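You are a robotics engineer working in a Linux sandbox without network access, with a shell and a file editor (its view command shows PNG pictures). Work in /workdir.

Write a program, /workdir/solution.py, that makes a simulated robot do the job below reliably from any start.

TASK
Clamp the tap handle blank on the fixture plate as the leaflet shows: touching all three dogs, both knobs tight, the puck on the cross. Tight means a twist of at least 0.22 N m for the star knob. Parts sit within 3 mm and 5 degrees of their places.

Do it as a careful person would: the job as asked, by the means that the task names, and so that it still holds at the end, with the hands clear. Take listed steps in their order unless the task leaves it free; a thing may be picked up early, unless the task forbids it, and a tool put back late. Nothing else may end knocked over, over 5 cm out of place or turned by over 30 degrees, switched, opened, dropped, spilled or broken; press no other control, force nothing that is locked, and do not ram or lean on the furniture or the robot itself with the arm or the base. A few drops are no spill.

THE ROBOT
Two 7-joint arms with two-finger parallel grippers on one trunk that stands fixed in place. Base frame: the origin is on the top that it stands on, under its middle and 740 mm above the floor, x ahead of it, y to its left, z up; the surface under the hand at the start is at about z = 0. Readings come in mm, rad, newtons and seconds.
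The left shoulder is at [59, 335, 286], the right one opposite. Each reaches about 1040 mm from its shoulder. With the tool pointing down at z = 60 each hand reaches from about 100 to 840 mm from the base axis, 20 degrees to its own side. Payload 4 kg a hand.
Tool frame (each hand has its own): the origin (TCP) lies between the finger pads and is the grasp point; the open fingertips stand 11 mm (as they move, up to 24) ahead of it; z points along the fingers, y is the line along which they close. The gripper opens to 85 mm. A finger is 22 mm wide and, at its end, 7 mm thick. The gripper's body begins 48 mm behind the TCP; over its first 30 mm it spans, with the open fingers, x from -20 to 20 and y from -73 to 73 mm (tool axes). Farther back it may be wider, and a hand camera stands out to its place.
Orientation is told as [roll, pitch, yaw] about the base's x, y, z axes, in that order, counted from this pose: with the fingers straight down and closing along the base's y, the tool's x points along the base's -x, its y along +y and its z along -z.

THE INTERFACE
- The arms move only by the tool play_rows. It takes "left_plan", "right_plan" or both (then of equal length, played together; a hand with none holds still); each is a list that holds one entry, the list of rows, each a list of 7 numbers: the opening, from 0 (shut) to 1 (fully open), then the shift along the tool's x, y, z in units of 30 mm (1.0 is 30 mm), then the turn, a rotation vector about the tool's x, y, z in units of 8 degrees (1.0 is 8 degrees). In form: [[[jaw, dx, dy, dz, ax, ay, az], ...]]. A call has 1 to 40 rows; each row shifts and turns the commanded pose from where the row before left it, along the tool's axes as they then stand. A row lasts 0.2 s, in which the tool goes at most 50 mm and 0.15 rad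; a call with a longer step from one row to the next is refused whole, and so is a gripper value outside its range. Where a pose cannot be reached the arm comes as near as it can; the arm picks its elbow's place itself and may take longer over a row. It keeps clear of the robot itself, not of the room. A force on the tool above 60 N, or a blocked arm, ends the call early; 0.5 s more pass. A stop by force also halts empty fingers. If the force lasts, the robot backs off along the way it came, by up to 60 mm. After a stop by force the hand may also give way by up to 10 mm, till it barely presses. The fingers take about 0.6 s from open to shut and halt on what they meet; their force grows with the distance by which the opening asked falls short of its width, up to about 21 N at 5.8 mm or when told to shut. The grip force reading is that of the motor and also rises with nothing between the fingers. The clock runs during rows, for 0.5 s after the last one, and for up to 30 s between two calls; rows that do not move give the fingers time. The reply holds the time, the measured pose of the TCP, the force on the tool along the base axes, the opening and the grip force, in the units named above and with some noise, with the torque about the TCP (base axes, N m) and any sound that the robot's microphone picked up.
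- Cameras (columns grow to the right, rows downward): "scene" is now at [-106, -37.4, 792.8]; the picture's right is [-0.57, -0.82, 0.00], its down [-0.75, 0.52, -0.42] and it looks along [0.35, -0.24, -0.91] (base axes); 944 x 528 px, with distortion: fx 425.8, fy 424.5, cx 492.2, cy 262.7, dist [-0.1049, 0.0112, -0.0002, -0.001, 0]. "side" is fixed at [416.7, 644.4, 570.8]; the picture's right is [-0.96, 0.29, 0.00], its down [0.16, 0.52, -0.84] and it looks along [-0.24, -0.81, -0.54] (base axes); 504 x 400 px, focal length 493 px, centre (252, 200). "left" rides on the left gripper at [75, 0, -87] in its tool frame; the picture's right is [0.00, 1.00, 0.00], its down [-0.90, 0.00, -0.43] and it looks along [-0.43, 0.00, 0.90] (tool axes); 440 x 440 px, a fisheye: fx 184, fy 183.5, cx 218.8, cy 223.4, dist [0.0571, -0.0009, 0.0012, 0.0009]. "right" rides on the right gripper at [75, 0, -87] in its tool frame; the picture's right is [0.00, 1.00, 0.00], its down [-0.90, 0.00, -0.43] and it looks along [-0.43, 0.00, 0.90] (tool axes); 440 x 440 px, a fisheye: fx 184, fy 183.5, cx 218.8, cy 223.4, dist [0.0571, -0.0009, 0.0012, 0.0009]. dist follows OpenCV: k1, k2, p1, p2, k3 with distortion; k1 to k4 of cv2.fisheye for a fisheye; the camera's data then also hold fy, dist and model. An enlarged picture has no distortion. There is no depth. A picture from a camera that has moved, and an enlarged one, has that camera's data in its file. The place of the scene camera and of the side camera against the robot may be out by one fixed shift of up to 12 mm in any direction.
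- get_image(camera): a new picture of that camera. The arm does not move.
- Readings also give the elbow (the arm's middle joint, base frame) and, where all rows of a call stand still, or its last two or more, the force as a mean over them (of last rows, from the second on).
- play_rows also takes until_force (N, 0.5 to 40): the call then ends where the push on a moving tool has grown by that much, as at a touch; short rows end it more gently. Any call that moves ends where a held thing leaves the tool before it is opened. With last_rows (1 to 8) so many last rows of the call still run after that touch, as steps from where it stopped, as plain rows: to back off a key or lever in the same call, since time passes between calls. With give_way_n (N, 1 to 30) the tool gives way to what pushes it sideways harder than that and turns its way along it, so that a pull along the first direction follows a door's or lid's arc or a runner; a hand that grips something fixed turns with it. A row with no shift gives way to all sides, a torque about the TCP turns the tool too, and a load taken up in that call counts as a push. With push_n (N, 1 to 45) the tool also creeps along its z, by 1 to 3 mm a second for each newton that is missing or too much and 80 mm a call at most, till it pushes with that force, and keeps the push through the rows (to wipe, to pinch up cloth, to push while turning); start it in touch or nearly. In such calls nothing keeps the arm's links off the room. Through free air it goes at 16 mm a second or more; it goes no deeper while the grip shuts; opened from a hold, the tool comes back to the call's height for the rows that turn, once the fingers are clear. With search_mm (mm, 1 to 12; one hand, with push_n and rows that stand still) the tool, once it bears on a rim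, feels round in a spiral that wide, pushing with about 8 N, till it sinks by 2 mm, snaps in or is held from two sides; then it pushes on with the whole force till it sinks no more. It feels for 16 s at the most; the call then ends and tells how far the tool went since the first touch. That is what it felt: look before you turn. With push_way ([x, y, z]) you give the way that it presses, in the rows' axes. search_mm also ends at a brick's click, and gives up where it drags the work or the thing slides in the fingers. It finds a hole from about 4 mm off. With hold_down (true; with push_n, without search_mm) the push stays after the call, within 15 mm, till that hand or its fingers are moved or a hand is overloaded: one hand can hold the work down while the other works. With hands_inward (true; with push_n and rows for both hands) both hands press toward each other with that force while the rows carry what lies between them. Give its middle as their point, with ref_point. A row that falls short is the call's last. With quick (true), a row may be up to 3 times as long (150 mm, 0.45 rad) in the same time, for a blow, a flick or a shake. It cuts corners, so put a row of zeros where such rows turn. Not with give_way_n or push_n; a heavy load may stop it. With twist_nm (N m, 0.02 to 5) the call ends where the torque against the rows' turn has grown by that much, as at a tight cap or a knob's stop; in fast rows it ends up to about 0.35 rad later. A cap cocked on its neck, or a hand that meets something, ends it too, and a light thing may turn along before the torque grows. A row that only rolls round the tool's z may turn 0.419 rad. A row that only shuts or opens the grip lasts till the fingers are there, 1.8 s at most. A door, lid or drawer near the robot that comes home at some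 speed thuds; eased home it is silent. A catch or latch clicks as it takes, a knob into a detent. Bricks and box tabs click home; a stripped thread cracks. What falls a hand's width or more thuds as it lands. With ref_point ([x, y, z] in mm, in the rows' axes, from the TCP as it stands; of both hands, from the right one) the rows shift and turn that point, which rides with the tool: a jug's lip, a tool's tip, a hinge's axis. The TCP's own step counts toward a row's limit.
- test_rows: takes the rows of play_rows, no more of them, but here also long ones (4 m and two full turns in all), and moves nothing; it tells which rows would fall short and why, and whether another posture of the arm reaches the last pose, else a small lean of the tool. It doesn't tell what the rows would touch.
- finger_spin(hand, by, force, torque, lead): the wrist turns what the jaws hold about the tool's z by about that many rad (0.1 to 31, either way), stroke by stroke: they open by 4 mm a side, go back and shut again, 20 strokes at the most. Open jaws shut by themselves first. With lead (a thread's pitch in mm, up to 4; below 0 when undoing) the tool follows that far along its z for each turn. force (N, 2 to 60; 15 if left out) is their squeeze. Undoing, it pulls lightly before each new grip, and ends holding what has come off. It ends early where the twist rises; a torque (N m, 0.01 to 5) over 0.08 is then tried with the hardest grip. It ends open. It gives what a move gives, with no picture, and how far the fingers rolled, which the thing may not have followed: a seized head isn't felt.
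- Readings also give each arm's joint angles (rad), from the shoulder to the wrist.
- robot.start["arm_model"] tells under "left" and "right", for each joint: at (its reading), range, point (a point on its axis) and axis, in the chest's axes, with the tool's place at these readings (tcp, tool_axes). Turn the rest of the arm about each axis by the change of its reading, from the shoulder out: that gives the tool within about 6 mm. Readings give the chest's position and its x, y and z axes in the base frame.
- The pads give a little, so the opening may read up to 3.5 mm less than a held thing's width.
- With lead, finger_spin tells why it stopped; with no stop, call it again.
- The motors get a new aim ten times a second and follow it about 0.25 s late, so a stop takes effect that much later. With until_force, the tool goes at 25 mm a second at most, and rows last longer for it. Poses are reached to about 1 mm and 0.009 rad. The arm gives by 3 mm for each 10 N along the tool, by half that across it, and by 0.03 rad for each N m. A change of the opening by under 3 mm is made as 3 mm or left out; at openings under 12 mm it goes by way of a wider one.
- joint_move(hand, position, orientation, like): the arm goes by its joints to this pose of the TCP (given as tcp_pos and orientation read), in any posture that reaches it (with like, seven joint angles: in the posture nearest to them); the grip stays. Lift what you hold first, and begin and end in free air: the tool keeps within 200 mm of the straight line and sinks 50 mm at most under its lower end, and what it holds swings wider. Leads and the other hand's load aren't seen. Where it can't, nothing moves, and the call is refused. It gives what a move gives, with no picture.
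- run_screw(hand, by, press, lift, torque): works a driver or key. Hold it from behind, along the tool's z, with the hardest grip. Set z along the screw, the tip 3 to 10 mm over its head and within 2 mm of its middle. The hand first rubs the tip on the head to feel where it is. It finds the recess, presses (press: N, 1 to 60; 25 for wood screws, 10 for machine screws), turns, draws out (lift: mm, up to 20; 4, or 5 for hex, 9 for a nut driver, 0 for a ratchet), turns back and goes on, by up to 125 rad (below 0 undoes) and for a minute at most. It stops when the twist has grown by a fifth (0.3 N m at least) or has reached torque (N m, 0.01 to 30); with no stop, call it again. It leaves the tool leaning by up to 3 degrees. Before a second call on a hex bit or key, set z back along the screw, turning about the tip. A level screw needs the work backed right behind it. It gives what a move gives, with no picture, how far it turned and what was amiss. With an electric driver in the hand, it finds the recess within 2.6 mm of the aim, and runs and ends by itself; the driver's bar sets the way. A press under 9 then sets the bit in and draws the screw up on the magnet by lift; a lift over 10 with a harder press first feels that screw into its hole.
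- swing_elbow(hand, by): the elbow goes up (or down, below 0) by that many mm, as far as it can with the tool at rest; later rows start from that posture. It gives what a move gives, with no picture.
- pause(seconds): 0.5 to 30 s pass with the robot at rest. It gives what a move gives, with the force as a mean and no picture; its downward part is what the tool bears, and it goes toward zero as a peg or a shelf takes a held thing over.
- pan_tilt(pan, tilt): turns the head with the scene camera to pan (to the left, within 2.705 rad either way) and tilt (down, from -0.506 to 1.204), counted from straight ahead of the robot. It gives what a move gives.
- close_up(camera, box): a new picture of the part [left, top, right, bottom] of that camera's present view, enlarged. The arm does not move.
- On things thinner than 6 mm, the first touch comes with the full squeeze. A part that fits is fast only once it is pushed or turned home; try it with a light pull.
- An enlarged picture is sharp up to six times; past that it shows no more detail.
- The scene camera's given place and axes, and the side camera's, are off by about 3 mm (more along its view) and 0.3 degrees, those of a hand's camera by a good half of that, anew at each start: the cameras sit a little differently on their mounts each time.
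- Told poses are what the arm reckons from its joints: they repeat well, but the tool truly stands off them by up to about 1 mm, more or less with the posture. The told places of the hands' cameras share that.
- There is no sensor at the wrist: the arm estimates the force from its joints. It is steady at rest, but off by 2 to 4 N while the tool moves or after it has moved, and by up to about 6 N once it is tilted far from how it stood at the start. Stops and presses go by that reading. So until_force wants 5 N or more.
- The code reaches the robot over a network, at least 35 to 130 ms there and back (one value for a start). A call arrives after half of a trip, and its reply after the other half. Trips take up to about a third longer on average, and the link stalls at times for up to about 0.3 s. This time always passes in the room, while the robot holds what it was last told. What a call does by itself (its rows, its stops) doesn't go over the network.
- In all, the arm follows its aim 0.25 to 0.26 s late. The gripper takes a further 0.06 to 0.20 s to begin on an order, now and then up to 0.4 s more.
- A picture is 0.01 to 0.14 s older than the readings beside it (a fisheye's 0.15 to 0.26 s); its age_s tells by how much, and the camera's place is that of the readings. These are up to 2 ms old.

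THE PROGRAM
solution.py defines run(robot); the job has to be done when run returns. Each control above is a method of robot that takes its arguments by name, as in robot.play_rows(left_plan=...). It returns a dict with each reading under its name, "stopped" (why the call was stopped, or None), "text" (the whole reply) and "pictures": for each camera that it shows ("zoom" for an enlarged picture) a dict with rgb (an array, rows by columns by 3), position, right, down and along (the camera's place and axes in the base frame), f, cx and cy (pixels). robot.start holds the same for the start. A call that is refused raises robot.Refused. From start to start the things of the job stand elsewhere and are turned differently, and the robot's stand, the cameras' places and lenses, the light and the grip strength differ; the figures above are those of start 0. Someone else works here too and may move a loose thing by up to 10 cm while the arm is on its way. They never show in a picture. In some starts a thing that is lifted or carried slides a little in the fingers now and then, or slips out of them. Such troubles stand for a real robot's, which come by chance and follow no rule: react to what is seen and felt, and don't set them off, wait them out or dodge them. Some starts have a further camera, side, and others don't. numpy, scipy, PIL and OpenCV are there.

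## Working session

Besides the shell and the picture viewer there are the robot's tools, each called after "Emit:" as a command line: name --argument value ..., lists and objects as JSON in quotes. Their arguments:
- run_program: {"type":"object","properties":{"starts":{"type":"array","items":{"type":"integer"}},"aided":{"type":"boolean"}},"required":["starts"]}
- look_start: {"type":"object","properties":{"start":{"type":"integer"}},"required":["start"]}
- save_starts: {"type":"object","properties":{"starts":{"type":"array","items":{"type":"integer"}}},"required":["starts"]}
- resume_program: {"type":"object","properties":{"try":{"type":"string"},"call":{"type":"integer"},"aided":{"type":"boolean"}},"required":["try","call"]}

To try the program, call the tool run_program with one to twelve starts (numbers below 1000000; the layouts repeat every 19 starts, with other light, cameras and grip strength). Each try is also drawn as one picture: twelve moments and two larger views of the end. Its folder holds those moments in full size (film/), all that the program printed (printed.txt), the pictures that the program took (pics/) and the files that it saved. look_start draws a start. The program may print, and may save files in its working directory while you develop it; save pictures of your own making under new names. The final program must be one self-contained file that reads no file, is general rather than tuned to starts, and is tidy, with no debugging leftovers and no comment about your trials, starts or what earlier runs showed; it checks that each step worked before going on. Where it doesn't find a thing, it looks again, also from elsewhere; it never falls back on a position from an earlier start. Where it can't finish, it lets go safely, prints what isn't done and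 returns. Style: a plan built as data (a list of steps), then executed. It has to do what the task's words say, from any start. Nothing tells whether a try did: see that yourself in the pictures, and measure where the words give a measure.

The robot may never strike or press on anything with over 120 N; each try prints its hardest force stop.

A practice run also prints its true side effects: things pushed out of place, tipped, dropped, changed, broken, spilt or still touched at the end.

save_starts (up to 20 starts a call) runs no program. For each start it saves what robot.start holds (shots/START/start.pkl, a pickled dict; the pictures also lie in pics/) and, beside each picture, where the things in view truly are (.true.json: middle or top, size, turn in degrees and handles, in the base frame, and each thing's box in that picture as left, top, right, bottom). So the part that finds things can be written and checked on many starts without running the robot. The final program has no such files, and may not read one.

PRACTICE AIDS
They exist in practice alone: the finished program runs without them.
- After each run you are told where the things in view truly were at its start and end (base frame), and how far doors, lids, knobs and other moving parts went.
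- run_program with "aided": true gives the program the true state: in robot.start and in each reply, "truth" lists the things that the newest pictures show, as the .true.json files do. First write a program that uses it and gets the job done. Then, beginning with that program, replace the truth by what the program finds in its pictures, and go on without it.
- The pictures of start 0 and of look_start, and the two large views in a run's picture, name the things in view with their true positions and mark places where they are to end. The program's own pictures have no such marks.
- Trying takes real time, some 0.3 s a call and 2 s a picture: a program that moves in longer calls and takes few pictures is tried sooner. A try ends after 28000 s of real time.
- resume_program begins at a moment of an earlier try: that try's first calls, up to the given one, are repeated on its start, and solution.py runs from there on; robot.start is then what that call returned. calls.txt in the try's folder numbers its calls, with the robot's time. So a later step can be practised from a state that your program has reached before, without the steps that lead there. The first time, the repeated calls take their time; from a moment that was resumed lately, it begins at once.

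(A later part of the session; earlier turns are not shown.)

```bash
cd /workdir; cat src/p6*.py src/p7*.py
```

```text
# ---------------------------------------------------------------- choosing how to hold a thing

FINGER_ROOM = 9.0  # how much wider than a thing the fingers are opened


@dataclass
class Grips:
    """Ways to hold a kind of thing at one width: tool poses in its frame, with a cost for holding it poorly."""
    width: float
    tools: np.ndarray
    costs: np.ndarray


def rate_grips(width, centre, spots, axes, aside, depth):
    """Grips with the tips `depth` past the centre, and which of the spots around the centre their pads bear on."""
    tip = fingertip(width)
    tools = shift(*centre) @ axes @ DOWN @ shift(-aside, 0, depth - tip)
    local = carry(inverse(tools), centre + spots)
    on_pad = (np.abs(local[..., 0]) < 11) & (local[..., 2] < tip)
    contact = on_pad.sum(1) / on_pad.sum(1).max()
    lever = norm(on_pad @ spots) / np.maximum(on_pad.sum(1), 1)
    return tools, np.where(contact > 0.3, 5 * (1 - contact) ** 2 + lever / 6 + np.abs(aside) / 12, np.inf), on_pad


@functools.cache
def grips_across(kind, max_pitch=135, by_pin=False):
    """Grips that close across a thing's body, or across its pin, pitched from its own upright by up to max_pitch."""
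    solid = SOLIDS[kind][by_pin]
    width = 2 * solid.half_x if by_pin else WIDTHS[kind]
    if solid.round:
        pitch, aside, depth, flip = grid(range(-135, 136, 15), range(-9, 10, 3), np.arange(-4.5, 16, 2.5), [0])
        lines = [-8.3, 8.3] if solid.lobe_depth else [0]
    else:
        pitch, aside, depth, flip = grid(range(-40, 41, 8), [0], np.arange(-6, 11, 1.0), range(0, SYMMETRY[kind], 180))
        lines = range(-10, 11, 2)
    half_height = (solid.high - solid.low) / 2
    x, z = grid(lines, np.arange(0.5 - half_height, half_height))
    tools, costs, on_pad = rate_grips(width, np.array([solid.x, 0, solid.low + half_height]), np.c_[x, 0 * x, z],
                                      turn(Y, pitch) @ turn(Z, flip), aside, depth)
    usable = np.isfinite(costs) & (np.abs(pitch) <= max_pitch)
    if solid.lobe_depth:
        usable &= on_pad.reshape(len(tools), 2, -1).sum(2).min(1) >= 3
    if not solid.round:
        usable &= lowest(tools, gripper_balls(width)) > 1.5
    if by_pin:
        balls = gripper_balls(width)
        usable &= (solid_distance(SOLIDS[kind][0], carry(tools, balls[:, :3])) - balls[:, 3]).min(1) > 1.5
    return Grips(width, tools[usable], (costs + np.abs(pitch) / 60 + 5 * by_pin)[usable])


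@functools.cache
def grips_endwise(kind):
    """Grips that close on the two ends of a round thing."""
    low, high = min(solid.low for solid in SOLIDS[kind]), max(solid.high for solid in SOLIDS[kind])
    aside, depth, flip = grid(range(-9, 10, 3), np.arange(2, 11, 2.0), [0, 180])
    tools, costs, _ = rate_grips(high - low, (low + high) / 2 * Z, circle(7, 0, 0, 0), turn(X, 90.0) @ turn(Z, flip),
                                 aside, depth)
    return Grips(high - low, tools[np.isfinite(costs)], costs[np.isfinite(costs)] + 3)


def all_grips(kind):
    return [grips_across(kind), *([grips_endwise(kind)] if is_round(kind) else []),
            *([grips_across(kind, by_pin=True)] if kind in ('dog', 'post') else [])]


def alike(kind, pose):
    """The poses of a thing that can't be told from the given one; for a round thing one has a level y."""
    if SYMMETRY[kind] < 60 and tilt(pose) > 1:
        pose = pose @ turn(Z, np.degrees(np.arctan2(pose[2, 1], pose[2, 0])))
    return pose @ turn(Z, np.arange(0, 360, SYMMETRY[kind]))


def backed_off(tools, balls):
    """The poses from which hands come in along their fingers."""
    return tools @ shift(z=-np.maximum(65, (HIGH - lowest(tools, balls)) / np.maximum(-tools[..., 2, 2], 0.4)))


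def cost_of_room(room):
    return np.where(room > 1.5, 0.2 * np.maximum(0, 6 - room) ** 2, np.inf)


class Options:
    """What it costs to have the hand at a thing, for each grip (rows) and each of its like poses (columns)."""

    def __init__(self, arm, thing, pose, grips, opening, roll):
        self.arm, self.thing, self.poses = arm, thing, alike(thing.kind, pose)
        self.open, self.shut = gripper_balls(opening), gripper_balls(grips.width)
        self.rolls = turn(Z, np.arange(30, roll + 1, 30.0))
        self.tools = self.poses @ grips.tools[:, None]
        lean = angle(self.tools[..., :3, 2], -Z)
        usable = (lean < 63) & (lowest(self.tools, self.shut[:8]) > 1.5)
        self.plain, self.cost = np.full((2, *lean.shape), np.inf)
        self.checked = np.zeros(lean.shape, bool)
        if usable.any():
            self.plain[usable] = (lean[usable] / 25) ** 2 + 0.3 * arm.effort(self.tools[usable])
        for failure in arm.failures:
            distance, degrees = apart(self.tools, failure)
            self.plain += 4 * (distance < 120) * (degrees < 25)
        usable = np.isfinite(self.plain)
        if usable.any():
            self.cost[usable] = self.plain[usable] + cost_of_room(arm.clearance(self.tools[usable], self.shut[:8], [thing]))

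    def check(self, rows):
        """Brings the cost of the best option of each of these grips up to date with the whole way in and out."""
        columns = self.cost[rows].argmin(1)
        fresh = ~self.checked[rows, columns]
        if not fresh.any():
            return
        index = rows[fresh], columns[fresh]
        tools = self.tools[index][:, None]
        hover, rolled = backed_off(tools, self.open), tools @ self.rolls
        empty = np.concatenate([tools @ shift(z=-np.array([0, 8, 20, 40])), rolled], 1)
        loaded = shift(z=np.array([0, 15, 40, 90])) @ tools
        room = np.min([self.arm.clearance(empty, self.open, [self.thing]).min(1),
                       self.arm.clearance(loaded, self.shut, [self.thing]).min(1),
                       self.arm.clearance(hover, self.open, [self.thing]).min(1) - 4], 0)
        joints, reach = self.arm.posture(np.concatenate([tools, hover, loaded[:, -1:], rolled], 1))
        free = (reach.min(1) > 0.04) & (self.arm.link_clearance(joints[:, :3]).min(1) > 5)
        self.cost[index] = np.where(free, self.plain[index] + cost_of_room(room), np.inf)
        self.checked[index] = True

    def sure_cost(self):
        return np.where(self.checked, self.cost, np.inf)


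@dataclass
class Move:
    """A way for an arm to take a thing and to set it at a target."""
    cost: float
    arm: Arm
    thing: Thing
    width: float
    opening: float
    grip: np.ndarray  # the tool's pose in the thing's frame
    start: np.ndarray  # the thing's pose now, as this grip counts it
    target: np.ndarray


def plan_move(arm, thing, grips, target=None, room=FINGER_ROOM, roll=0):
    """The cheapest free way to hold a thing where it is and at the target, where the hand can then roll; or None."""
    poses = [pose for pose in (None if thing is arm.held else thing.pose, target) if pose is not None]
    ends = [Options(arm, thing, pose, grips, grips.width + room, roll * (pose is poses[-1])) for pose in poses]
    for _ in range(40):
        hoped = grips.costs + sum(end.cost.min(1) for end in ends)
        sure = grips.costs + sum(end.sure_cost().min(1) for end in ends)
        if sure.min() <= hoped.min() + 0.4:
            break
        for end in ends:
            end.check(np.argsort(hoped)[:min(30, np.isfinite(hoped).sum())])
    row = sure.argmin()
    if np.isinf(sure[row]):
        return None
    start, target = (end.poses[end.sure_cost()[row].argmin()] for end in (ends[0], ends[-1]))
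    return Move(sure[row], arm, thing, grips.width, grips.width + room, grips.tools[row], start, target)


def cheapest(moves, good_enough=5.0):
    """The first good move, else the cheapest; or None."""
    best = None
    for move in filter(None, moves):
        best = move if best is None or move.cost < best.cost else best
        if best.cost < good_enough:
            break
    return best


# ---------------------------------------------------------------- the robot as a whole

class Cell:
    """The robot, with what it knows of the table. One arm works at a time; the other rests at its side."""

    def __init__(self, robot):
        self.robot, self.reply = robot, robot.start
        self.world = World()
        self.arms = [Arm(self, side, robot.start) for side in ('left', 'right')]
        for arm in self.arms:
            arm.camera = Camera(self, arm.side, robot.start['pictures'][arm.side], arm)
        self.scene = Camera(self, 'scene', robot.start['pictures']['scene'])
        self.trunk = [Thing('mast', np.eye(4))] + [arm.column for arm in self.arms]

    def call(self, control, **arguments):
        self.reply = getattr(self.robot, control)(**arguments)

    def make_way_for(self, arm):
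        """Brings the other arm, or both, to rest."""
        for other in self.arms:
            if other is not arm and not other.resting:
                other.travel(other.rest)

    def arms_for(self, point):
        """The arms, the handier one for a place first."""
        return sorted(self.arms, key=lambda arm: norm((point - arm.shoulder)[:2]) + 200 * arm.resting)

    def turn_head(self, pan):
        self.call('pan_tilt', pan=pan, tilt=1.2)
        self.scene.mount = picture_pose(self.robot.get_image(camera='scene')['pictures']['scene'])

    def view_from_elsewhere(self, arm, point, half_width, earlier=(), height=None, yaw=None):
        """Brings a hand's camera over the point, well away from the earlier views, and takes a picture."""
        self.make_way_for(arm)
        height = height or max(160 + 0.4 * half_width, 1.75 * half_width)
        yaws = np.r_[heading(arm.pose @ DOWN), np.arange(0, 360, 30.0)] if yaw is None else [yaw]
        slant, azimuth, yaws, lean, rise = grid([0.3, 0.5, 0.7], np.radians(np.arange(0, 360, 30)), yaws,
                                                [0, 15, 30, -15], [0, 40, 110])
        eyes = point + (height + rise)[:, None] * np.c_[slant * np.cos(azimuth), slant * np.sin(azimuth), 1 + 0 * slant]
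        poses = frame(np.eye(3), eyes) @ turn(unit(np.cross(Z, point - arm.shoulder)), lean) @ turn(Z, yaws) @ DOWN
        poses = poses @ shift(*-origin(arm.camera.mount))
        off_axis = angle((poses @ arm.camera.mount)[:, :3, 2], point - eyes)
        cost = np.maximum(arm.effort(poses), apart(poses, arm.pose)[0] / 200)
        cost += 2 * slant ** 2 + np.abs(lean) / 30 + rise / 20 + np.where(off_axis < 35, (off_axis / 25) ** 2, np.inf)
        for view in earlier:
            cost[angle(eyes - point, view.eye - point) < 30] = np.inf
        balls = arm.balls()
        for index in np.argsort(cost)[:min(400, np.isfinite(cost).sum())]:
            sight = np.linspace(eyes[index], point, 20)[2:-4]
            in_the_way = norm(sight[:, None] - carry(poses[index], balls[:, :3])) - balls[:, 3]
            if (in_the_way.min(1) > np.linspace(3, 20, len(sight))).all() \
                    and arm.clearance(poses[index], balls, floor=HIGH - 18) > 18 \
                    and self.world.distance_to_things(sight, self.trunk).min() > 0:
                path = arm.route(poses[index])
                if path:
                    arm.go(*path)
                    return arm.camera.look(point, half_width)
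        return None


def close_half_width(kind):
    return max(50, EXTENT[kind] - 8)


class Scout:
    """Finds the things, and keeps the knowledge of them up to date."""

    def __init__(self, cell):
        self.cell, self.world = cell, cell.world
        self.unused_overview = None

    def overview(self, pan=-0.1):
        """With the arms out of the way: a wide view of the table, and sharper views of its parts."""
        self.cell.make_way_for(None)
        self.cell.turn_head(pan)
        wide = [self.cell.scene.look([330, -100, 0], 720)]
        sharp = [self.cell.scene.look([x, y, 15], 235) for x in (165, 385) for y in (220, -130, -480)]
        links = [link for arm in self.cell.arms for link in arm.at_rest]
        for view in wide + sharp:
            view.cover_things(self.cell.trunk + links + self.world.all('leaflet'))
        return wide, sharp

    def find_fixture(self, kind, wide, sharp):
        wide = [view.without(self.world.things) for view in wide]
        views, freedom, flips = (wide, SLIDING, [0]) if kind == 'leaflet' else (sharp, LEVEL, [0, 180])
        rated = []
        for guess in sightings(kind, wide)[:3]:
            fit(guess, wide, SLIDING, reaches=(10, 8, 6, 5, 4, 3, 2))
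            for flip in flips:
                thing = fit(Thing(kind, guess.pose @ turn(Z, flip)), views, freedom, reaches=(8, 6, *WIDE_REACHES))
                rated.append((support(thing, views)[0], thing))
        score, thing = max(rated, key=lambda item: item[0], default=(0, None))
        if score < CONFIRMED:
            raise Trouble(f'the {kind} was not found')
        return thing

    def survey(self, pan):
        """Finds the plate, the pin board and the leaflet, and trues the cameras on the plate."""
        self.world.things.clear()
        wide, sharp = self.overview(pan)
        for kind in FIXTURES:
            self.world.add(self.find_fixture(kind, wide, sharp))
        plate, scene = self.world.plate, self.cell.scene
        as_seen = plate.pose
        plate.pose = shift(z=-as_seen[2, 3]) @ as_seen
        for arm in self.cell.arms:
            views = self.calibration_views(arm, origin(plate.pose) + PLATE_TOP * Z)
            place = origin(plate.pose)[:2]
            plate.pose = search('plate', views, [turn(Z, heading(plate.pose))], place - 20, place + 20, [9], 2, 1)[0][1]
            calibrate(plate, views)
            if support(plate, views)[0] < CONFIRMED:
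                raise Trouble(f'the {arm.side} camera does not make out the plate')
        change = plate.pose @ inverse(as_seen)
        scene.correction = inverse(scene.mount) @ change @ scene.mount @ scene.correction
        calibrate(plate, sharp + views)
        for thing, views in zip(self.world.things[1:], (sharp, wide)):
            thing.pose = change @ thing.pose
            thing.pose[2, 3] = 0
            fit(thing, views, SLIDING, reaches=(8, 6, *WIDE_REACHES))
        for view in wide + sharp:
            view.cover_things(self.world.all('leaflet'))
        self.unused_overview = wide, sharp

    def calibration_views(self, arm, point):
        facing = np.degrees(np.arctan2(*(arm.shoulder - point)[1::-1]))
        views = [self.cell.view_from_elsewhere(arm, point, 120, height=200, yaw=facing + yaw) for yaw in (-70, 0, 70)]
        if not any(views):
            raise Trouble(f'the {arm.side} camera finds no place to look at the plate from')
        return list(filter(None, views))

    def hand_view(self, point, half_width):
        """A view of a place by whichever hand can take it, in a list."""
        views = (self.cell.view_from_elsewhere(arm, point, half_width) for arm in self.cell.arms_for(point))
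        return list(itertools.islice(filter(None, views), 1))

    def searches(self):
        """Views to look for missing things in, from the likeliest places on: for large things and for small ones."""
        last_place = self.world.lost[-1].centre if self.world.lost else np.array([300.0, 0, 20])
        while self.world.lost:
            thing = self.world.lost.pop()
            if self.world.missing(thing.kind):
                views = self.hand_view(np.r_[thing.centre[:2], 20], min(220, 100 + EXTENT[thing.kind]))
                yield views, views
        (wide, sharp), self.unused_overview = self.unused_overview or self.overview(), None
        if any(self.world.missing(kind) for kind in PARTS if not is_round(kind)):
            wide = wide + self.hand_view(self.cell.arms[1].shoulder * [1, 1, 0] + [235, -150, 20], 220)
        yield wide, sharp
        places = np.stack(grid([170, 400], [-560, -310, -60, 190, 440], [20]), -1)
        for place in sorted(places, key=lambda place: norm(place - last_place)):
            views = self.hand_view(place, 160)
            yield views, views

    def take_stock(self):
        """Makes sure that the place of every part is known."""
        searches = self.searches()
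        while missing := [kind for kind in PARTS if self.world.missing(kind)]:
            large, small = next(searches, (None, None))
            if large is None:
                raise Trouble('not found: ' + ', '.join(missing))
            for kind in missing:
                views = [view.without(self.world.things) for view in (small if is_round(kind) else large)]
                guesses = [guess for guess in sightings(kind, views) if not self.is_taken(guess)]
                for guess in guesses[:self.world.missing(kind) + 1]:
                    if self.world.missing(kind):
                        self.inspect(guess)
        self.world.lost.clear()

    def is_taken(self, thing):
        """Whether a known part is where this one is thought to be."""
        return any(norm(thing.centre - other.centre) < 11 for other in self.world.things if other.kind in PARTS)

    def inspect(self, guess, expected=False):
        """Looks at a place from two sides, and takes in the thing if it is there."""
        half_width, views = close_half_width(guess.kind), []
        for arm in self.cell.arms_for(guess.centre):
            while len(views) < 2 and (view := self.cell.view_from_elsewhere(arm, guess.centre, half_width, views)):
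                views.append(view)
        if len(views) < 2:
            return None
        thing = fit(copy.copy(guess), views, LEVEL, self.world, WIDE_REACHES[2:])
        if not expected or support(thing, views, self.world)[0] < CONVINCING:
            score, thing = identify(guess, [view.without(self.world.things) for view in views], self.world)
            if score < CONFIRMED or self.is_taken(thing):
                return None
        self.world.add(thing)
        return thing

    def review(self, view, thing):
        """Corrects the place of a part by a view of it, and forgets the parts that are missing from that view."""
        for part in [other for other in self.world.things if other.kind in PARTS]:
            if part is thing:
                fit(part, [view], SLIDING, self.world, WIDE_REACHES[2:])
            score, share = support(part, [view], self.world)
            if share > 0.7 and score < (0.3 if part is thing else 0.1):
                self.world.forget(part)
```

```bash
cd /workdir; cat src/p8*.py src/p9*.py; cat dev/harness.py
```

```text
# ---------------------------------------------------------------- the steps of the job

@dataclass(frozen=True)
class Step:
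    """What to do, with which kind of thing, and where: in the plate's frame, whose z = 0 is the table."""
    action: str
    kind: str
    place: tuple = (0, 0, 0)
    heading: float = 0.0

    def __str__(self):
        return f'{self.action} the {self.kind} at {self.place[:2]}'


ENTRY = {'dog': 13.5, 'post': 13.5, 'bar': 20.0}  # how far a part slides into its hole or onto its stud
SHORT_OF_DOGS = shift(3, -3)  # where long parts are set down, to be pushed home afterwards
STUD_TOP, THREAD_PITCH = 70.0, 1.25
SNUG_TWIST, FINAL_TWIST = 0.25, 0.4  # N m
PARKING_SPOTS = [(22.5, -42.5), (-22.5, -42.5), (0, -55), (22.5, -76), (-22.5, -76), (135, -42.5), (-135, -42.5)]
PARKING_RESTS = {  # pegs are laid down; a puck or knob that is let go of at a slant falls upright
    'dog': attitudes((90,), 45), 'post': attitudes((90,), 45), 'bar': turn(Z, np.array([0, 180, 90, 270.0])),
    'puck': attitudes((0, 20, 38, 55), 90), 'knob': attitudes((0, 20, 38, 55), 90),
}


class Worker:
    """Carries the steps out. Whether a part is in its place is always judged by where it was last seen."""

    def __init__(self, cell, plan):
        self.cell, self.world, self.plan = cell, cell.world, plan
        self.scout = Scout(cell)
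        self.finished = {}  # steps whose result can't be seen from a part's place, with the part they were done to
        self.tries = Counter()

    # the state of the job

    def place_of(self, step):
        return self.world.plate.pose @ shift(*step.place) @ turn(Z, step.heading)

    def occupant(self, step):
        """The part that sits at a step's place, or None."""
        for thing in self.world.all(step.kind):
            x, y, z = origin(inverse(self.place_of(step)) @ thing.pose)
            askew = apart(alike(thing.kind, thing.pose), self.place_of(step))[1].min()
            if np.hypot(x, y) < (8 if step.kind in ('strip', 'blank') else 2.3) and tilt(thing.pose) < 4 \
                    and -2.3 < z < (9.5 if step.kind == 'knob' else 2.3) and (askew < 4 or is_round(step.kind)):
                return thing
        return None

    def open_places(self, kind):
        return [step for step in self.plan if (step.action, step.kind) == ('put', kind) and not self.is_done(step)]

    def loose(self):
        placed = [self.occupant(step) for step in self.plan if step.action == 'put']
        return [thing for thing in self.world.things if thing.kind in PARTS and thing not in placed]

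    def gaps(self, thing):
        """How far a long part is from each of the three dogs."""
        dogs = np.array([origin(self.place_of(step)) for step in self.plan if step.kind == 'dog'])
        local = carry(inverse(thing.pose), dogs) * [1, 1, 0] + Z
        side = np.maximum(np.abs(local[:, 0]) - SOLIDS[thing.kind][0].half_x, np.abs(local[:, 1]) - SOLIDS[thing.kind][0].half_y)
        return side - WIDTHS['dog'] / 2

    def is_done(self, step):
        if step.action == 'put':
            return self.occupant(step) is not None
        if step.action == 'snug':
            thing = self.occupant(step)
            return step in self.finished and thing is not None and self.gaps(thing).max() < 1.0
        return step in self.finished

    # handling

    def approach(self, move):
        """Brings the open hand round a thing, after a last look at it."""
        arm, thing = move.arm, move.thing
        grip = inverse(thing.pose) @ move.start @ move.grip
        self.cell.make_way_for(arm)
        arm.opening = move.opening
        arm.travel(backed_off(thing.pose @ grip, arm.balls()))
        before = thing.centre
        self.scout.review(arm.camera.look(thing.centre, close_half_width(thing.kind)), thing)
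        if self.world.lost or norm(thing.centre - before) > 3:
            raise Trouble(f'something has moved at the {thing.kind}')
        goal = thing.pose @ grip
        if arm.feel(goal @ shift(z=-25)) > 4 or arm.feel(goal) > 3:
            self.world.forget(thing)
            arm.fail(goal, f'the fingers met something on their way to the {thing.kind}')

    def shut_on(self, move):
        arm = move.arm
        arm.set_opening(0)
        if abs(arm.width - move.width) > 4.5:
            arm.fail(arm.pose, f'the fingers closed to {arm.width:.0f} mm, which is not the width of the {move.thing.kind}')

    def pick(self, move):
        arm, thing = move.arm, move.thing
        start = inverse(thing.pose) @ move.start
        self.approach(move)
        x, _, z = origin(inverse(arm.pose) @ thing.pose @ start) - origin(inverse(move.grip))
        self.world.forget(thing)
        self.shut_on(move)
        self.world.lost.remove(thing)
        arm.held, arm.hold, arm.held_width = thing, shift(x, 0, z) @ inverse(move.grip), move.width
        arm.go(shift(z=15) @ arm.pose, shift(z=max(30, HIGH - lowest(arm.pose, arm.balls()))) @ arm.pose)

    def check_hold(self, arm):
        """Looks whether the load has slid or turned in the fingers."""
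        kind, tool = arm.held.kind, arm.pose
        resting = Thing(kind, tool @ arm.hold)
        point = origin(tool @ shift(x=100, z=15)) if kind in ('strip', 'blank') else resting.centre
        views = [arm.camera.look(point, min(70, EXTENT[kind] + 5))]
        freedom = np.zeros((3, 6))
        freedom[:2, :3], freedom[2, 3:] = tool[:3, [0, 2]].T, tool[:3, 1]
        best = support(resting, views)[0] * 1.3 + 0.03
        for drop, swing in zip(*grid([0, 4, 8], [0, -12, 12])):
            pose = shift(z=-drop) @ tool @ shift(z=15) @ turn(Y, swing) @ shift(z=-15) @ arm.hold
            thing = fit(Thing(kind, pose), views, freedom, reaches=WIDE_REACHES[2:])
            score = support(thing, views)[0]
            if score > max(best, 0.3):
                best, arm.hold = score, inverse(tool) @ thing.pose

    def lower(self, arm, target, entry):
        """Carries the load over the target and lowers it; tells how far above the target it came to rest."""
        plate, balls = self.world.plate, arm.balls()
        on_plate = inverse(plate.pose) @ target
        goal = target @ inverse(arm.hold)
        arm.travel(shift(z=max(entry + 15, HIGH - lowest(goal, balls))) @ goal)
        self.check_hold(arm)
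        view = arm.camera.look(origin(target), 110)
        view.cover_things([Thing(arm.held.kind, arm.pose @ arm.hold)])
        fit(plate, [view], SLIDING, self.world)
        goal = plate.pose @ on_plate @ inverse(arm.hold)
        arm.go(shift(z=origin(arm.pose - goal)[2]) @ goal)
        if arm.feel(shift(z=entry + 6) @ goal) < 4:
            arm.go(shift(z=entry + 4) @ goal)
            arm.feel(goal, beyond=-4 * Z, force=6)
        return origin(arm.pose - goal)[2]

    def feel_for_hole(self, arm, push, reach):
        """Presses down and feels round till the load sinks; tells how far it sank."""
        before = arm.pose
        arm.play([arm.row()] * 3, push_n=push, search_mm=reach, push_way=arm.own_axes(-Z))
        return origin(before - arm.pose)[2]

    def start_thread(self, arm):
        """Centres the knob on its stud, gives it a third of a turn, and tells whether it then resists a pull."""
        self.feel_for_hole(arm, 6, 3)
        arm.play([arm.row(degrees=23.9 * Z)] * 5, push_n=5)
        return arm.feel(shift(z=7) @ arm.pose, force=6) > 3

    def seat(self, arm, target):
        """Brings the load to rest at the target; tells whether it got there."""
        kind = arm.held.kind
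        entry = ENTRY.get(kind, 0)
        left = self.lower(arm, target, entry)
        if kind == 'knob':
            return left < 4 and self.start_thread(arm)
        if entry and 3 < left < entry + 5:
            left -= self.feel_for_hole(arm, 10, 4)
        return left < max(4, entry - 6)

    def release(self, arm):
        """Lets go of the load, draws the hand back and looks at where the thing has come to lie."""
        thing = arm.give_up_load()
        arm.set_opening(arm.held_width + FINGER_ROOM)
        self.withdraw(arm)
        if self.scout.inspect(levelled(thing) if tilt(thing.pose) < 10 else thing, expected=tilt(thing.pose) < 10):
            self.world.lost.remove(thing)

    def withdraw(self, arm):
        if lowest(arm.pose, arm.balls()) < HIGH - 5:
            arm.go(arm.pose @ shift(z=-20), backed_off(arm.pose, arm.balls()))

    def target_of(self, step):
        """Where a step's part is let go of."""
        if step.kind == 'knob':
            return shift(z=STUD_TOP - 1 - step.place[2]) @ self.place_of(step)
        return self.place_of(step) @ SHORT_OF_DOGS if step.kind in ('strip', 'blank') else self.place_of(step)

    def direct_move(self, thing, step):
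        """A move that brings a part straight to its place; a knob is held upright, so that it can be turned."""
        grips, roll = (grips_across('knob', 0), 120) if thing.kind == 'knob' else (grips_across(thing.kind), 0)
        target = self.target_of(step)
        arms = self.cell.arms_for((thing.centre + origin(target)) / 2)
        return cheapest(plan_move(arm, thing, grips, target, roll=roll) for arm in arms)

    def is_free(self, kind, pose, things, room):
        balls = carry_balls(pose, balls_of(kind))
        return (World(things).distance_to_things(balls[:, :3]) - balls[:, 3]).min() > room

    def parking_poses(self, thing):
        """Poses in which a part can be left on free spots of the plate, the best first."""
        others = [other for other in self.world.things if other is not thing and other is not self.world.plate]
        rims = np.vstack([rim for solid in SOLIDS[thing.kind] for rim in rims_of(solid)])
        for rest in PARKING_RESTS.get(thing.kind, ()):
            rest = rest @ shift(*-Thing(thing.kind, np.eye(4)).centre)
            rest = shift(z=PLATE_TOP - carry(rest, rims)[:, 2].min()) @ rest
            poses = (self.world.plate.pose @ shift(*spot) @ rest for spot in PARKING_SPOTS)
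            yield from itertools.islice((pose for pose in poses if self.is_free(thing.kind, pose, others, 12)), 2)

    def parking_move(self, thing):
        """A move that leaves a part where it is easier to take for its own step; or None."""
        step = self.open_places(thing.kind)[0]
        families = all_grips(thing.kind)
        takes = sorted(((move.cost, arm, grips) for arm in self.cell.arms for grips in families
                        if (move := plan_move(arm, thing, grips))), key=lambda take: take[0])
        fallback = None
        for pose in self.parking_poses(thing) if takes else ():
            onward = self.direct_move(Thing(thing.kind, pose), step) if tilt(pose) < 1 or thing.kind in ENTRY else True
            if onward or fallback is None:
                move = cheapest((plan_move(arm, thing, grips, pose) for _, arm, grips in takes), takes[0][0] + 5)
                if move and onward:
                    return move
                fallback = fallback or move
        return fallback

    def choose(self, things, step):
        """The move for a step; of the last two parts of a kind it leaves one that can be brought to the other place."""
        moves = (self.direct_move(thing, step) for thing in sorted(things, key=lambda thing: round(tilt(thing.pose) / 20)))
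        if len(things) == 2 and step.kind in ('bar', 'knob'):
            moves = list(moves)
            for move in filter(None, moves):
                other = things[things[0] is move.thing]
                move.cost += 10 * (self.direct_move(other, self.open_places(step.kind)[1]) is None)
        return cheapest(moves)

    def park_one(self, things):
        """Moves the first of these things that can be moved to a parking spot."""
        move = next(filter(None, map(self.parking_move, things)), None)
        if move is None:
            raise Trouble(f'there is no way to take the {things[0].kind}')
        self.pick(move)
        self.lower(move.arm, move.target, 0)
        self.release(move.arm)

    # actions

    def survey(self, step):
        self.scout.survey(pan=(-0.1, 0.15, -0.35)[self.tries[step] % 3])
        self.finished[step] = None

    def put(self, step):
        loose = self.loose()
        things = [thing for thing in loose if thing.kind == step.kind]
        in_the_way = [thing for thing in loose if thing not in things
                      and not self.is_free(step.kind, self.target_of(step), [thing], 5)]
        if in_the_way:
            return self.park_one(in_the_way)
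        move = self.choose(things, step)
        if move is None:
            near = [other for other in loose if min(norm(other.centre - thing.centre) for thing in things) < 70]
            return self.park_one(sorted(near, key=lambda thing: thing.kind != step.kind))
        arm = move.arm
        self.pick(move)
        for _ in range(3):
            if self.seat(arm, move.target):
                return self.release(arm)
            arm.go(shift(z=max(5, HIGH - lowest(arm.pose, arm.balls()))) @ arm.pose)
        arm.fail(arm.pose, f'the {step.kind} does not go into its place')

    def snug(self, step):
        """Presses a long part against the two dogs at its side with one finger, and wipes it along to the third."""
        thing = self.occupant(step)
        move = cheapest(plan_move(arm, thing, grips_across(step.kind, 0), room=16) for arm in self.cell.arms_for(thing.centre))
        if move is None:
            raise Trouble(f'there is no way to push the {step.kind}')
        arm = move.arm
        self.approach(move)
        along, across = self.world.plate.pose[:3, :2].T
        arm.feel(shift(*((12 + self.gaps(thing)[1:].max()) * across)) @ arm.pose, force=5)
        wipe = shift(*(-(self.gaps(thing)[0] + 4) * along)) @ arm.pose
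        arm.play(arm.rows([wipe], step=1.5), push_n=6, push_way=arm.own_axes(across))
        arm.go(shift(*(-6 * across)) @ arm.pose)
        self.withdraw(arm)
        self.finished[step] = None
        self.look_again(thing, self.place_of(step))

    def look_again(self, thing, expected):
        self.world.things.remove(thing)
        found = self.scout.inspect(Thing(thing.kind, expected), expected=True)
        if not found:
            self.world.lost.append(thing)
        return found

    def tighten(self, step):
        """Screws a knob down, stroke by stroke, till it takes the twist."""
        knob = self.occupant(step)
        for stroke in (240, 180, 120, 60):
            if move := cheapest(plan_move(arm, knob, grips_across('knob', 0), room=13, roll=stroke)
                                for arm in self.cell.arms_for(knob.centre)):
                break
        else:
            raise Trouble('there is no room to turn the knob')
        arm, count = move.arm, int(np.ceil(stroke / 24))
        self.approach(move)
        first = arm.pose
        for _ in range(12 * 360 // stroke):
            self.shut_on(move)
            turning = arm.row(THREAD_PITCH * stroke / count / 360 * Z, 0.999 * stroke / count * Z)
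            snug = arm.play([turning] * count, twist_nm=SNUG_TWIST)
            arm.set_opening(move.opening)
            turned = (heading(first) - heading(arm.pose) + 20) % 360 - 20
            if snug:
                break
            arm.play([arm.row(degrees=-turned / count * 0.99 * Z)] * count)
        self.shut_on(move)
        tight = arm.play([arm.row(degrees=1.2 * Z)] * 25, twist_nm=FINAL_TWIST)
        arm.set_opening(move.opening)
        expected = shift(*origin(self.place_of(step))) @ turn(Z, heading(arm.pose @ inverse(move.grip)))
        self.withdraw(arm)
        knob = self.look_again(knob, expected)
        if not (tight and 'torque' in tight and knob and abs(origin(knob.pose - expected)[2]) < 1.5):
            raise Trouble('the knob is not tight on its bar')
        self.finished[step] = None

    def check(self, step):
        """Draws the hands clear and looks once more at all the parts."""
        _, views = self.scout.overview()
        for thing in [thing for thing in self.world.things if thing.kind in PARTS]:
            score, share = support(thing, views, self.world)
            if share > 0.6 and score < 0.15:
                self.world.forget(thing)
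        if not self.world.lost:
            self.finished[step] = None

    def recover(self):
        """After trouble: sets down what is held, opens the fingers and draws the hands back."""
        for arm in self.cell.arms:
            if arm.held:
                self.put_aside(arm)
            elif arm.opening == 0:
                arm.set_opening(arm.width + FINGER_ROOM)
            self.withdraw(arm)

    def put_aside(self, arm):
        thing = arm.held
        if lowest(arm.pose, arm.balls()) > HIGH - 25:
            grips = Grips(arm.held_width, inverse(arm.hold)[None], np.zeros(1))
            poses = itertools.chain(self.parking_poses(thing), [thing.pose])
            move = next(filter(None, (plan_move(arm, thing, grips, pose) for pose in poses)), None)
            if move:
                self.lower(arm, move.target, 0)
            else:
                arm.feel(shift(z=-lowest(arm.pose, arm.balls())) @ arm.pose)
        self.release(arm)


# ---------------------------------------------------------------- the plan

STOCK_PLACE = (-2, 34.5)  # the middle of a long part that touches all three dogs
PLAN = [
    Step('survey', 'plate'),
    *(Step('put', 'dog', (*hole, 18)) for hole in ((-135, 25), (-45, 70), (90, 70))),
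    Step('put', 'strip', (*STOCK_PLACE, 18)),
    Step('snug', 'strip', (*STOCK_PLACE, 18)),
    Step('put', 'blank', (*STOCK_PLACE, 26)),
    Step('snug', 'blank', (*STOCK_PLACE, 26)),
    *(Step('put', 'post', (u, -65, 18)) for u, _ in STUDS),
    *(Step('put', 'bar', (*stud, 50), heading=90) for stud in STUDS),
    *(Step('put', 'knob', (*stud, 62)) for stud in STUDS),
    *(Step('tighten', 'knob', (*stud, 62)) for stud in STUDS),
    Step('put', 'puck', (*STOCK_PLACE, 50)),
    Step('check', 'plate'),
]
MAX_TRIES = 8


def run(robot):
    worker = Worker(Cell(robot), PLAN)
    troubles = (Trouble, robot.Refused)

    def undone():
        return [step for step in PLAN if not worker.is_done(step)]

    while undone() and max(worker.tries.values(), default=0) < MAX_TRIES:
        step = undone()[0]
        try:
            worker.recover()
            if step.action != 'survey':
                worker.scout.take_stock()
                step = undone()[0]
            getattr(worker, step.action)(step)
        except troubles as trouble:
            print(f'Trouble with "{step}": {trouble}')
        worker.tries[step] += 1
    try:
        worker.recover()
        worker.cell.make_way_for(None)
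    except troubles as trouble:
        print(f'Trouble on the way to rest: {trouble}')
    print('Not done: ' + '; '.join(map(str, undone())) if undone() else 'The blank is clamped.')


# ======================= development harness (not part of the final program)
import builtins, time, traceback, pickle, resource
np.set_printoptions(precision=1, suppress=True, linewidth=220)
_logf = open('log.txt', 'a')
_S = dict(t=0, truth=[], n=0, pics=0, fmax=0)
def log(*a): builtins.print(f"[{_S['t']:6.1f} c{_S['n']}]", *a, file=_logf, flush=True)
def print(*a):
    log('PRINT', *a); builtins.print(f"{_S['t']:.0f}s", str(a[0])[:200])
_NAMES={'fixture plate':'plate','brass stop dog':'dog','fiberboard spoil strip':'strip','walnut tap handle blank':'blank','touch-off puck':'puck','heel post':'post','clamp bar':'bar','star knob':'knob','fixture leaflet':'leaflet','pin board':'board'}
_ZC=dict(dog=4.25,post=9.25,knob=11.5,puck=8,strip=4,blank=12,bar=6,plate=35,board=14,leaflet=0)
def _mid(t): return carry(t.pose, np.array([[-4.5*(t.kind=='bar'),0,_ZC[t.kind]]]))[0]
def _true(t):
    c=[x for x in _S['truth'] if _NAMES.get(x['name'])==t.kind]
    if not c: return 'no truth'
    x=min(c,key=lambda x:norm(np.array(x['centre'])-_mid(t)))
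    return f"err {_mid(t)-x['centre']} trueT{x['tilt']} yaw{x['yaw']}"
def _d(t): return f"{t.kind} {_mid(t)} T{tilt(t.pose):.1f} h{heading(t.pose):.1f}"
class _Proxy:
    def __init__(s, r): s.r=r; s.start=r.start; s.Refused=r.Refused
    def __getattr__(s, name):
        f=getattr(s.r,name)
        def g(**k):
            r=f(**k); _S['n']+=1; _S['t']=r.get('time_s',_S['t'])
            if r.get('truth') is not None: _S['truth']=r['truth']
            if name=='close_up': _S['pics']+=1; log('   pic',_S['pics'],k)
            for h in('left','right'):
                if h+'_plan' in k:
                    rows=k[h+'_plan'][0]; F=np.array(r[h+'_wrist_force'])
                    snd={a:b for a,b in r.items() if any(w in a for w in('sound','hear','micro'))}
                    log('   ',h[0].upper(),len(rows),'jaw',round(rows[-1][0]*85),{a:(np.round(b,2).tolist() if isinstance(b,list) else b) for a,b in k.items() if 'plan' not in a} or '','->',np.array(r[h+'_tcp_pos']),np.degrees(r[h+'_orientation']),'F',F,'Tz',r[h+'_ft_torque'][2],'w',r[h+'_width'],'j',np.array(r[h+'_joint angles']),(r['stopped'] or '')[:150],snd or '')
                    if snd and any(snd.values()): _S.setdefault('sounds',[]).append((round(_S['t']),*snd.values()))
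            return r
        return g
def _wrap(cls,name,pre=None,post=None):
    f=getattr(cls,name) if cls else globals()[name]
    def g(*a,**k):
        x=pre(*a,**k) if pre else None
        r=f(*a,**k)
        if post: post(r,x,*a,**k)
        return r
    if cls: setattr(cls,name,g)
    else: globals()[name]=g
for _a in('survey','put','snug','tighten','check'):
    _wrap(Worker,_a,lambda s,step:log('STEP',step,'cpu',round(time.process_time())))
_wrap(Worker,'pick',lambda s,m:log(' PICK',m.arm.side,_d(m.thing),'cost',round(m.cost,1),'width',m.width,'lean',round(angle((m.start@m.grip)[:3,2],-Z)),round(angle((m.target@m.grip)[:3,2],-Z)),'to',origin(m.target)))
_wrap(Worker,'park_one',lambda s,t:log(' PARK',[_d(x) for x in t]))
_wrap(Worker,'put_aside',lambda s,a:log(' PUT ASIDE'))
def _hold(r,old,s,arm):
    t=Thing(arm.held.kind,arm.pose@arm.hold); ch=arm.hold@inverse(old); o=Thing(t.kind,arm.pose@old)
    log(' HOLD',t.kind,'shift',(t.centre-o.centre)@arm.pose[:3,:3],'turn',np.degrees(rotation_between(np.eye(4),ch)),'| old',_true(o),'| new',_true(t),'sup',_S['sups'][0],max(_S['sups'][1:]))
_wrap(Worker,'check_hold',lambda s,arm:(_S.__setitem__('sups',[]),arm.hold.copy())[1],_hold)
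_wrap(None,'support',None,lambda r,x,t,*a:_S.setdefault('sups',[]).append(round(float(r[0]),2)))
_wrap(Worker,'lower',lambda s,*a:s.world.plate.pose.copy(),lambda r,x,s,*a:log(' LOWER left',round(r,1),'plate moved',origin(s.world.plate.pose-x)[:2],round(heading(s.world.plate.pose)-heading(x),2)))
_wrap(Worker,'feel_for_hole',None,lambda r,x,*a:log(' SEARCH sank',round(r,1)))
_wrap(Worker,'start_thread',None,lambda r,x,*a:log(' THREAD',r))
_wrap(Worker,'look_again',None,lambda r,x,s,t,e:log(' AGAIN',s.gaps(r).round(2).tolist() if r and r.kind in('strip','blank') else ''))
_wrap(None,'identify',None,lambda r,x,*a:log('  identify',round(r[0],2),_d(r[1])))
_wrap(Scout,'inspect',lambda s,g,**k:(log(' INSPECT',_d(g),k),_S.__setitem__('sups',[]))[0],lambda r,x,*a,**k:log('  found',_d(r),_true(r),_S['sups'][:1]) if r else log('  NOT found'))
_wrap(Scout,'review',lambda s,v,t:(_S.__setitem__('sups',[]),t.centre)[1],lambda r,x,s,v,t:log(' REVIEW',t.kind,'moved',t.centre-x,_true(t),_S['sups'],'lost',[_d(q) for q in s.world.lost]))
_wrap(Scout,'find_fixture',None,lambda r,x,s,k,w,sh:log(' FIXTURE',_d(r),_true(r)))
_wrap(Scout,'survey',None,lambda r,x,s,**k:log(' SURVEY',[(_d(t),_true(t)) for t in s.world.things]))
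_wrap(Scout,'overview',lambda *a,**k:log(' OVERVIEW'))
_wrap(Scout,'hand_view',lambda s,p,h:log(' HANDVIEW',p,h))
_run=run
def run(robot):
    t0=time.time()
    try: _run(_Proxy(robot))
    except BaseException:
        log(traceback.format_exc()); builtins.print(traceback.format_exc()[-900:])
    builtins.print(f"sim {_S['t']:.0f}s real {time.time()-t0:.0f}s cpu {time.process_time():.0f}s calls {_S['n']} pics {_S['pics']} mem {resource.getrusage(0).ru_maxrss//1024}",_S.get('sounds',''))
```

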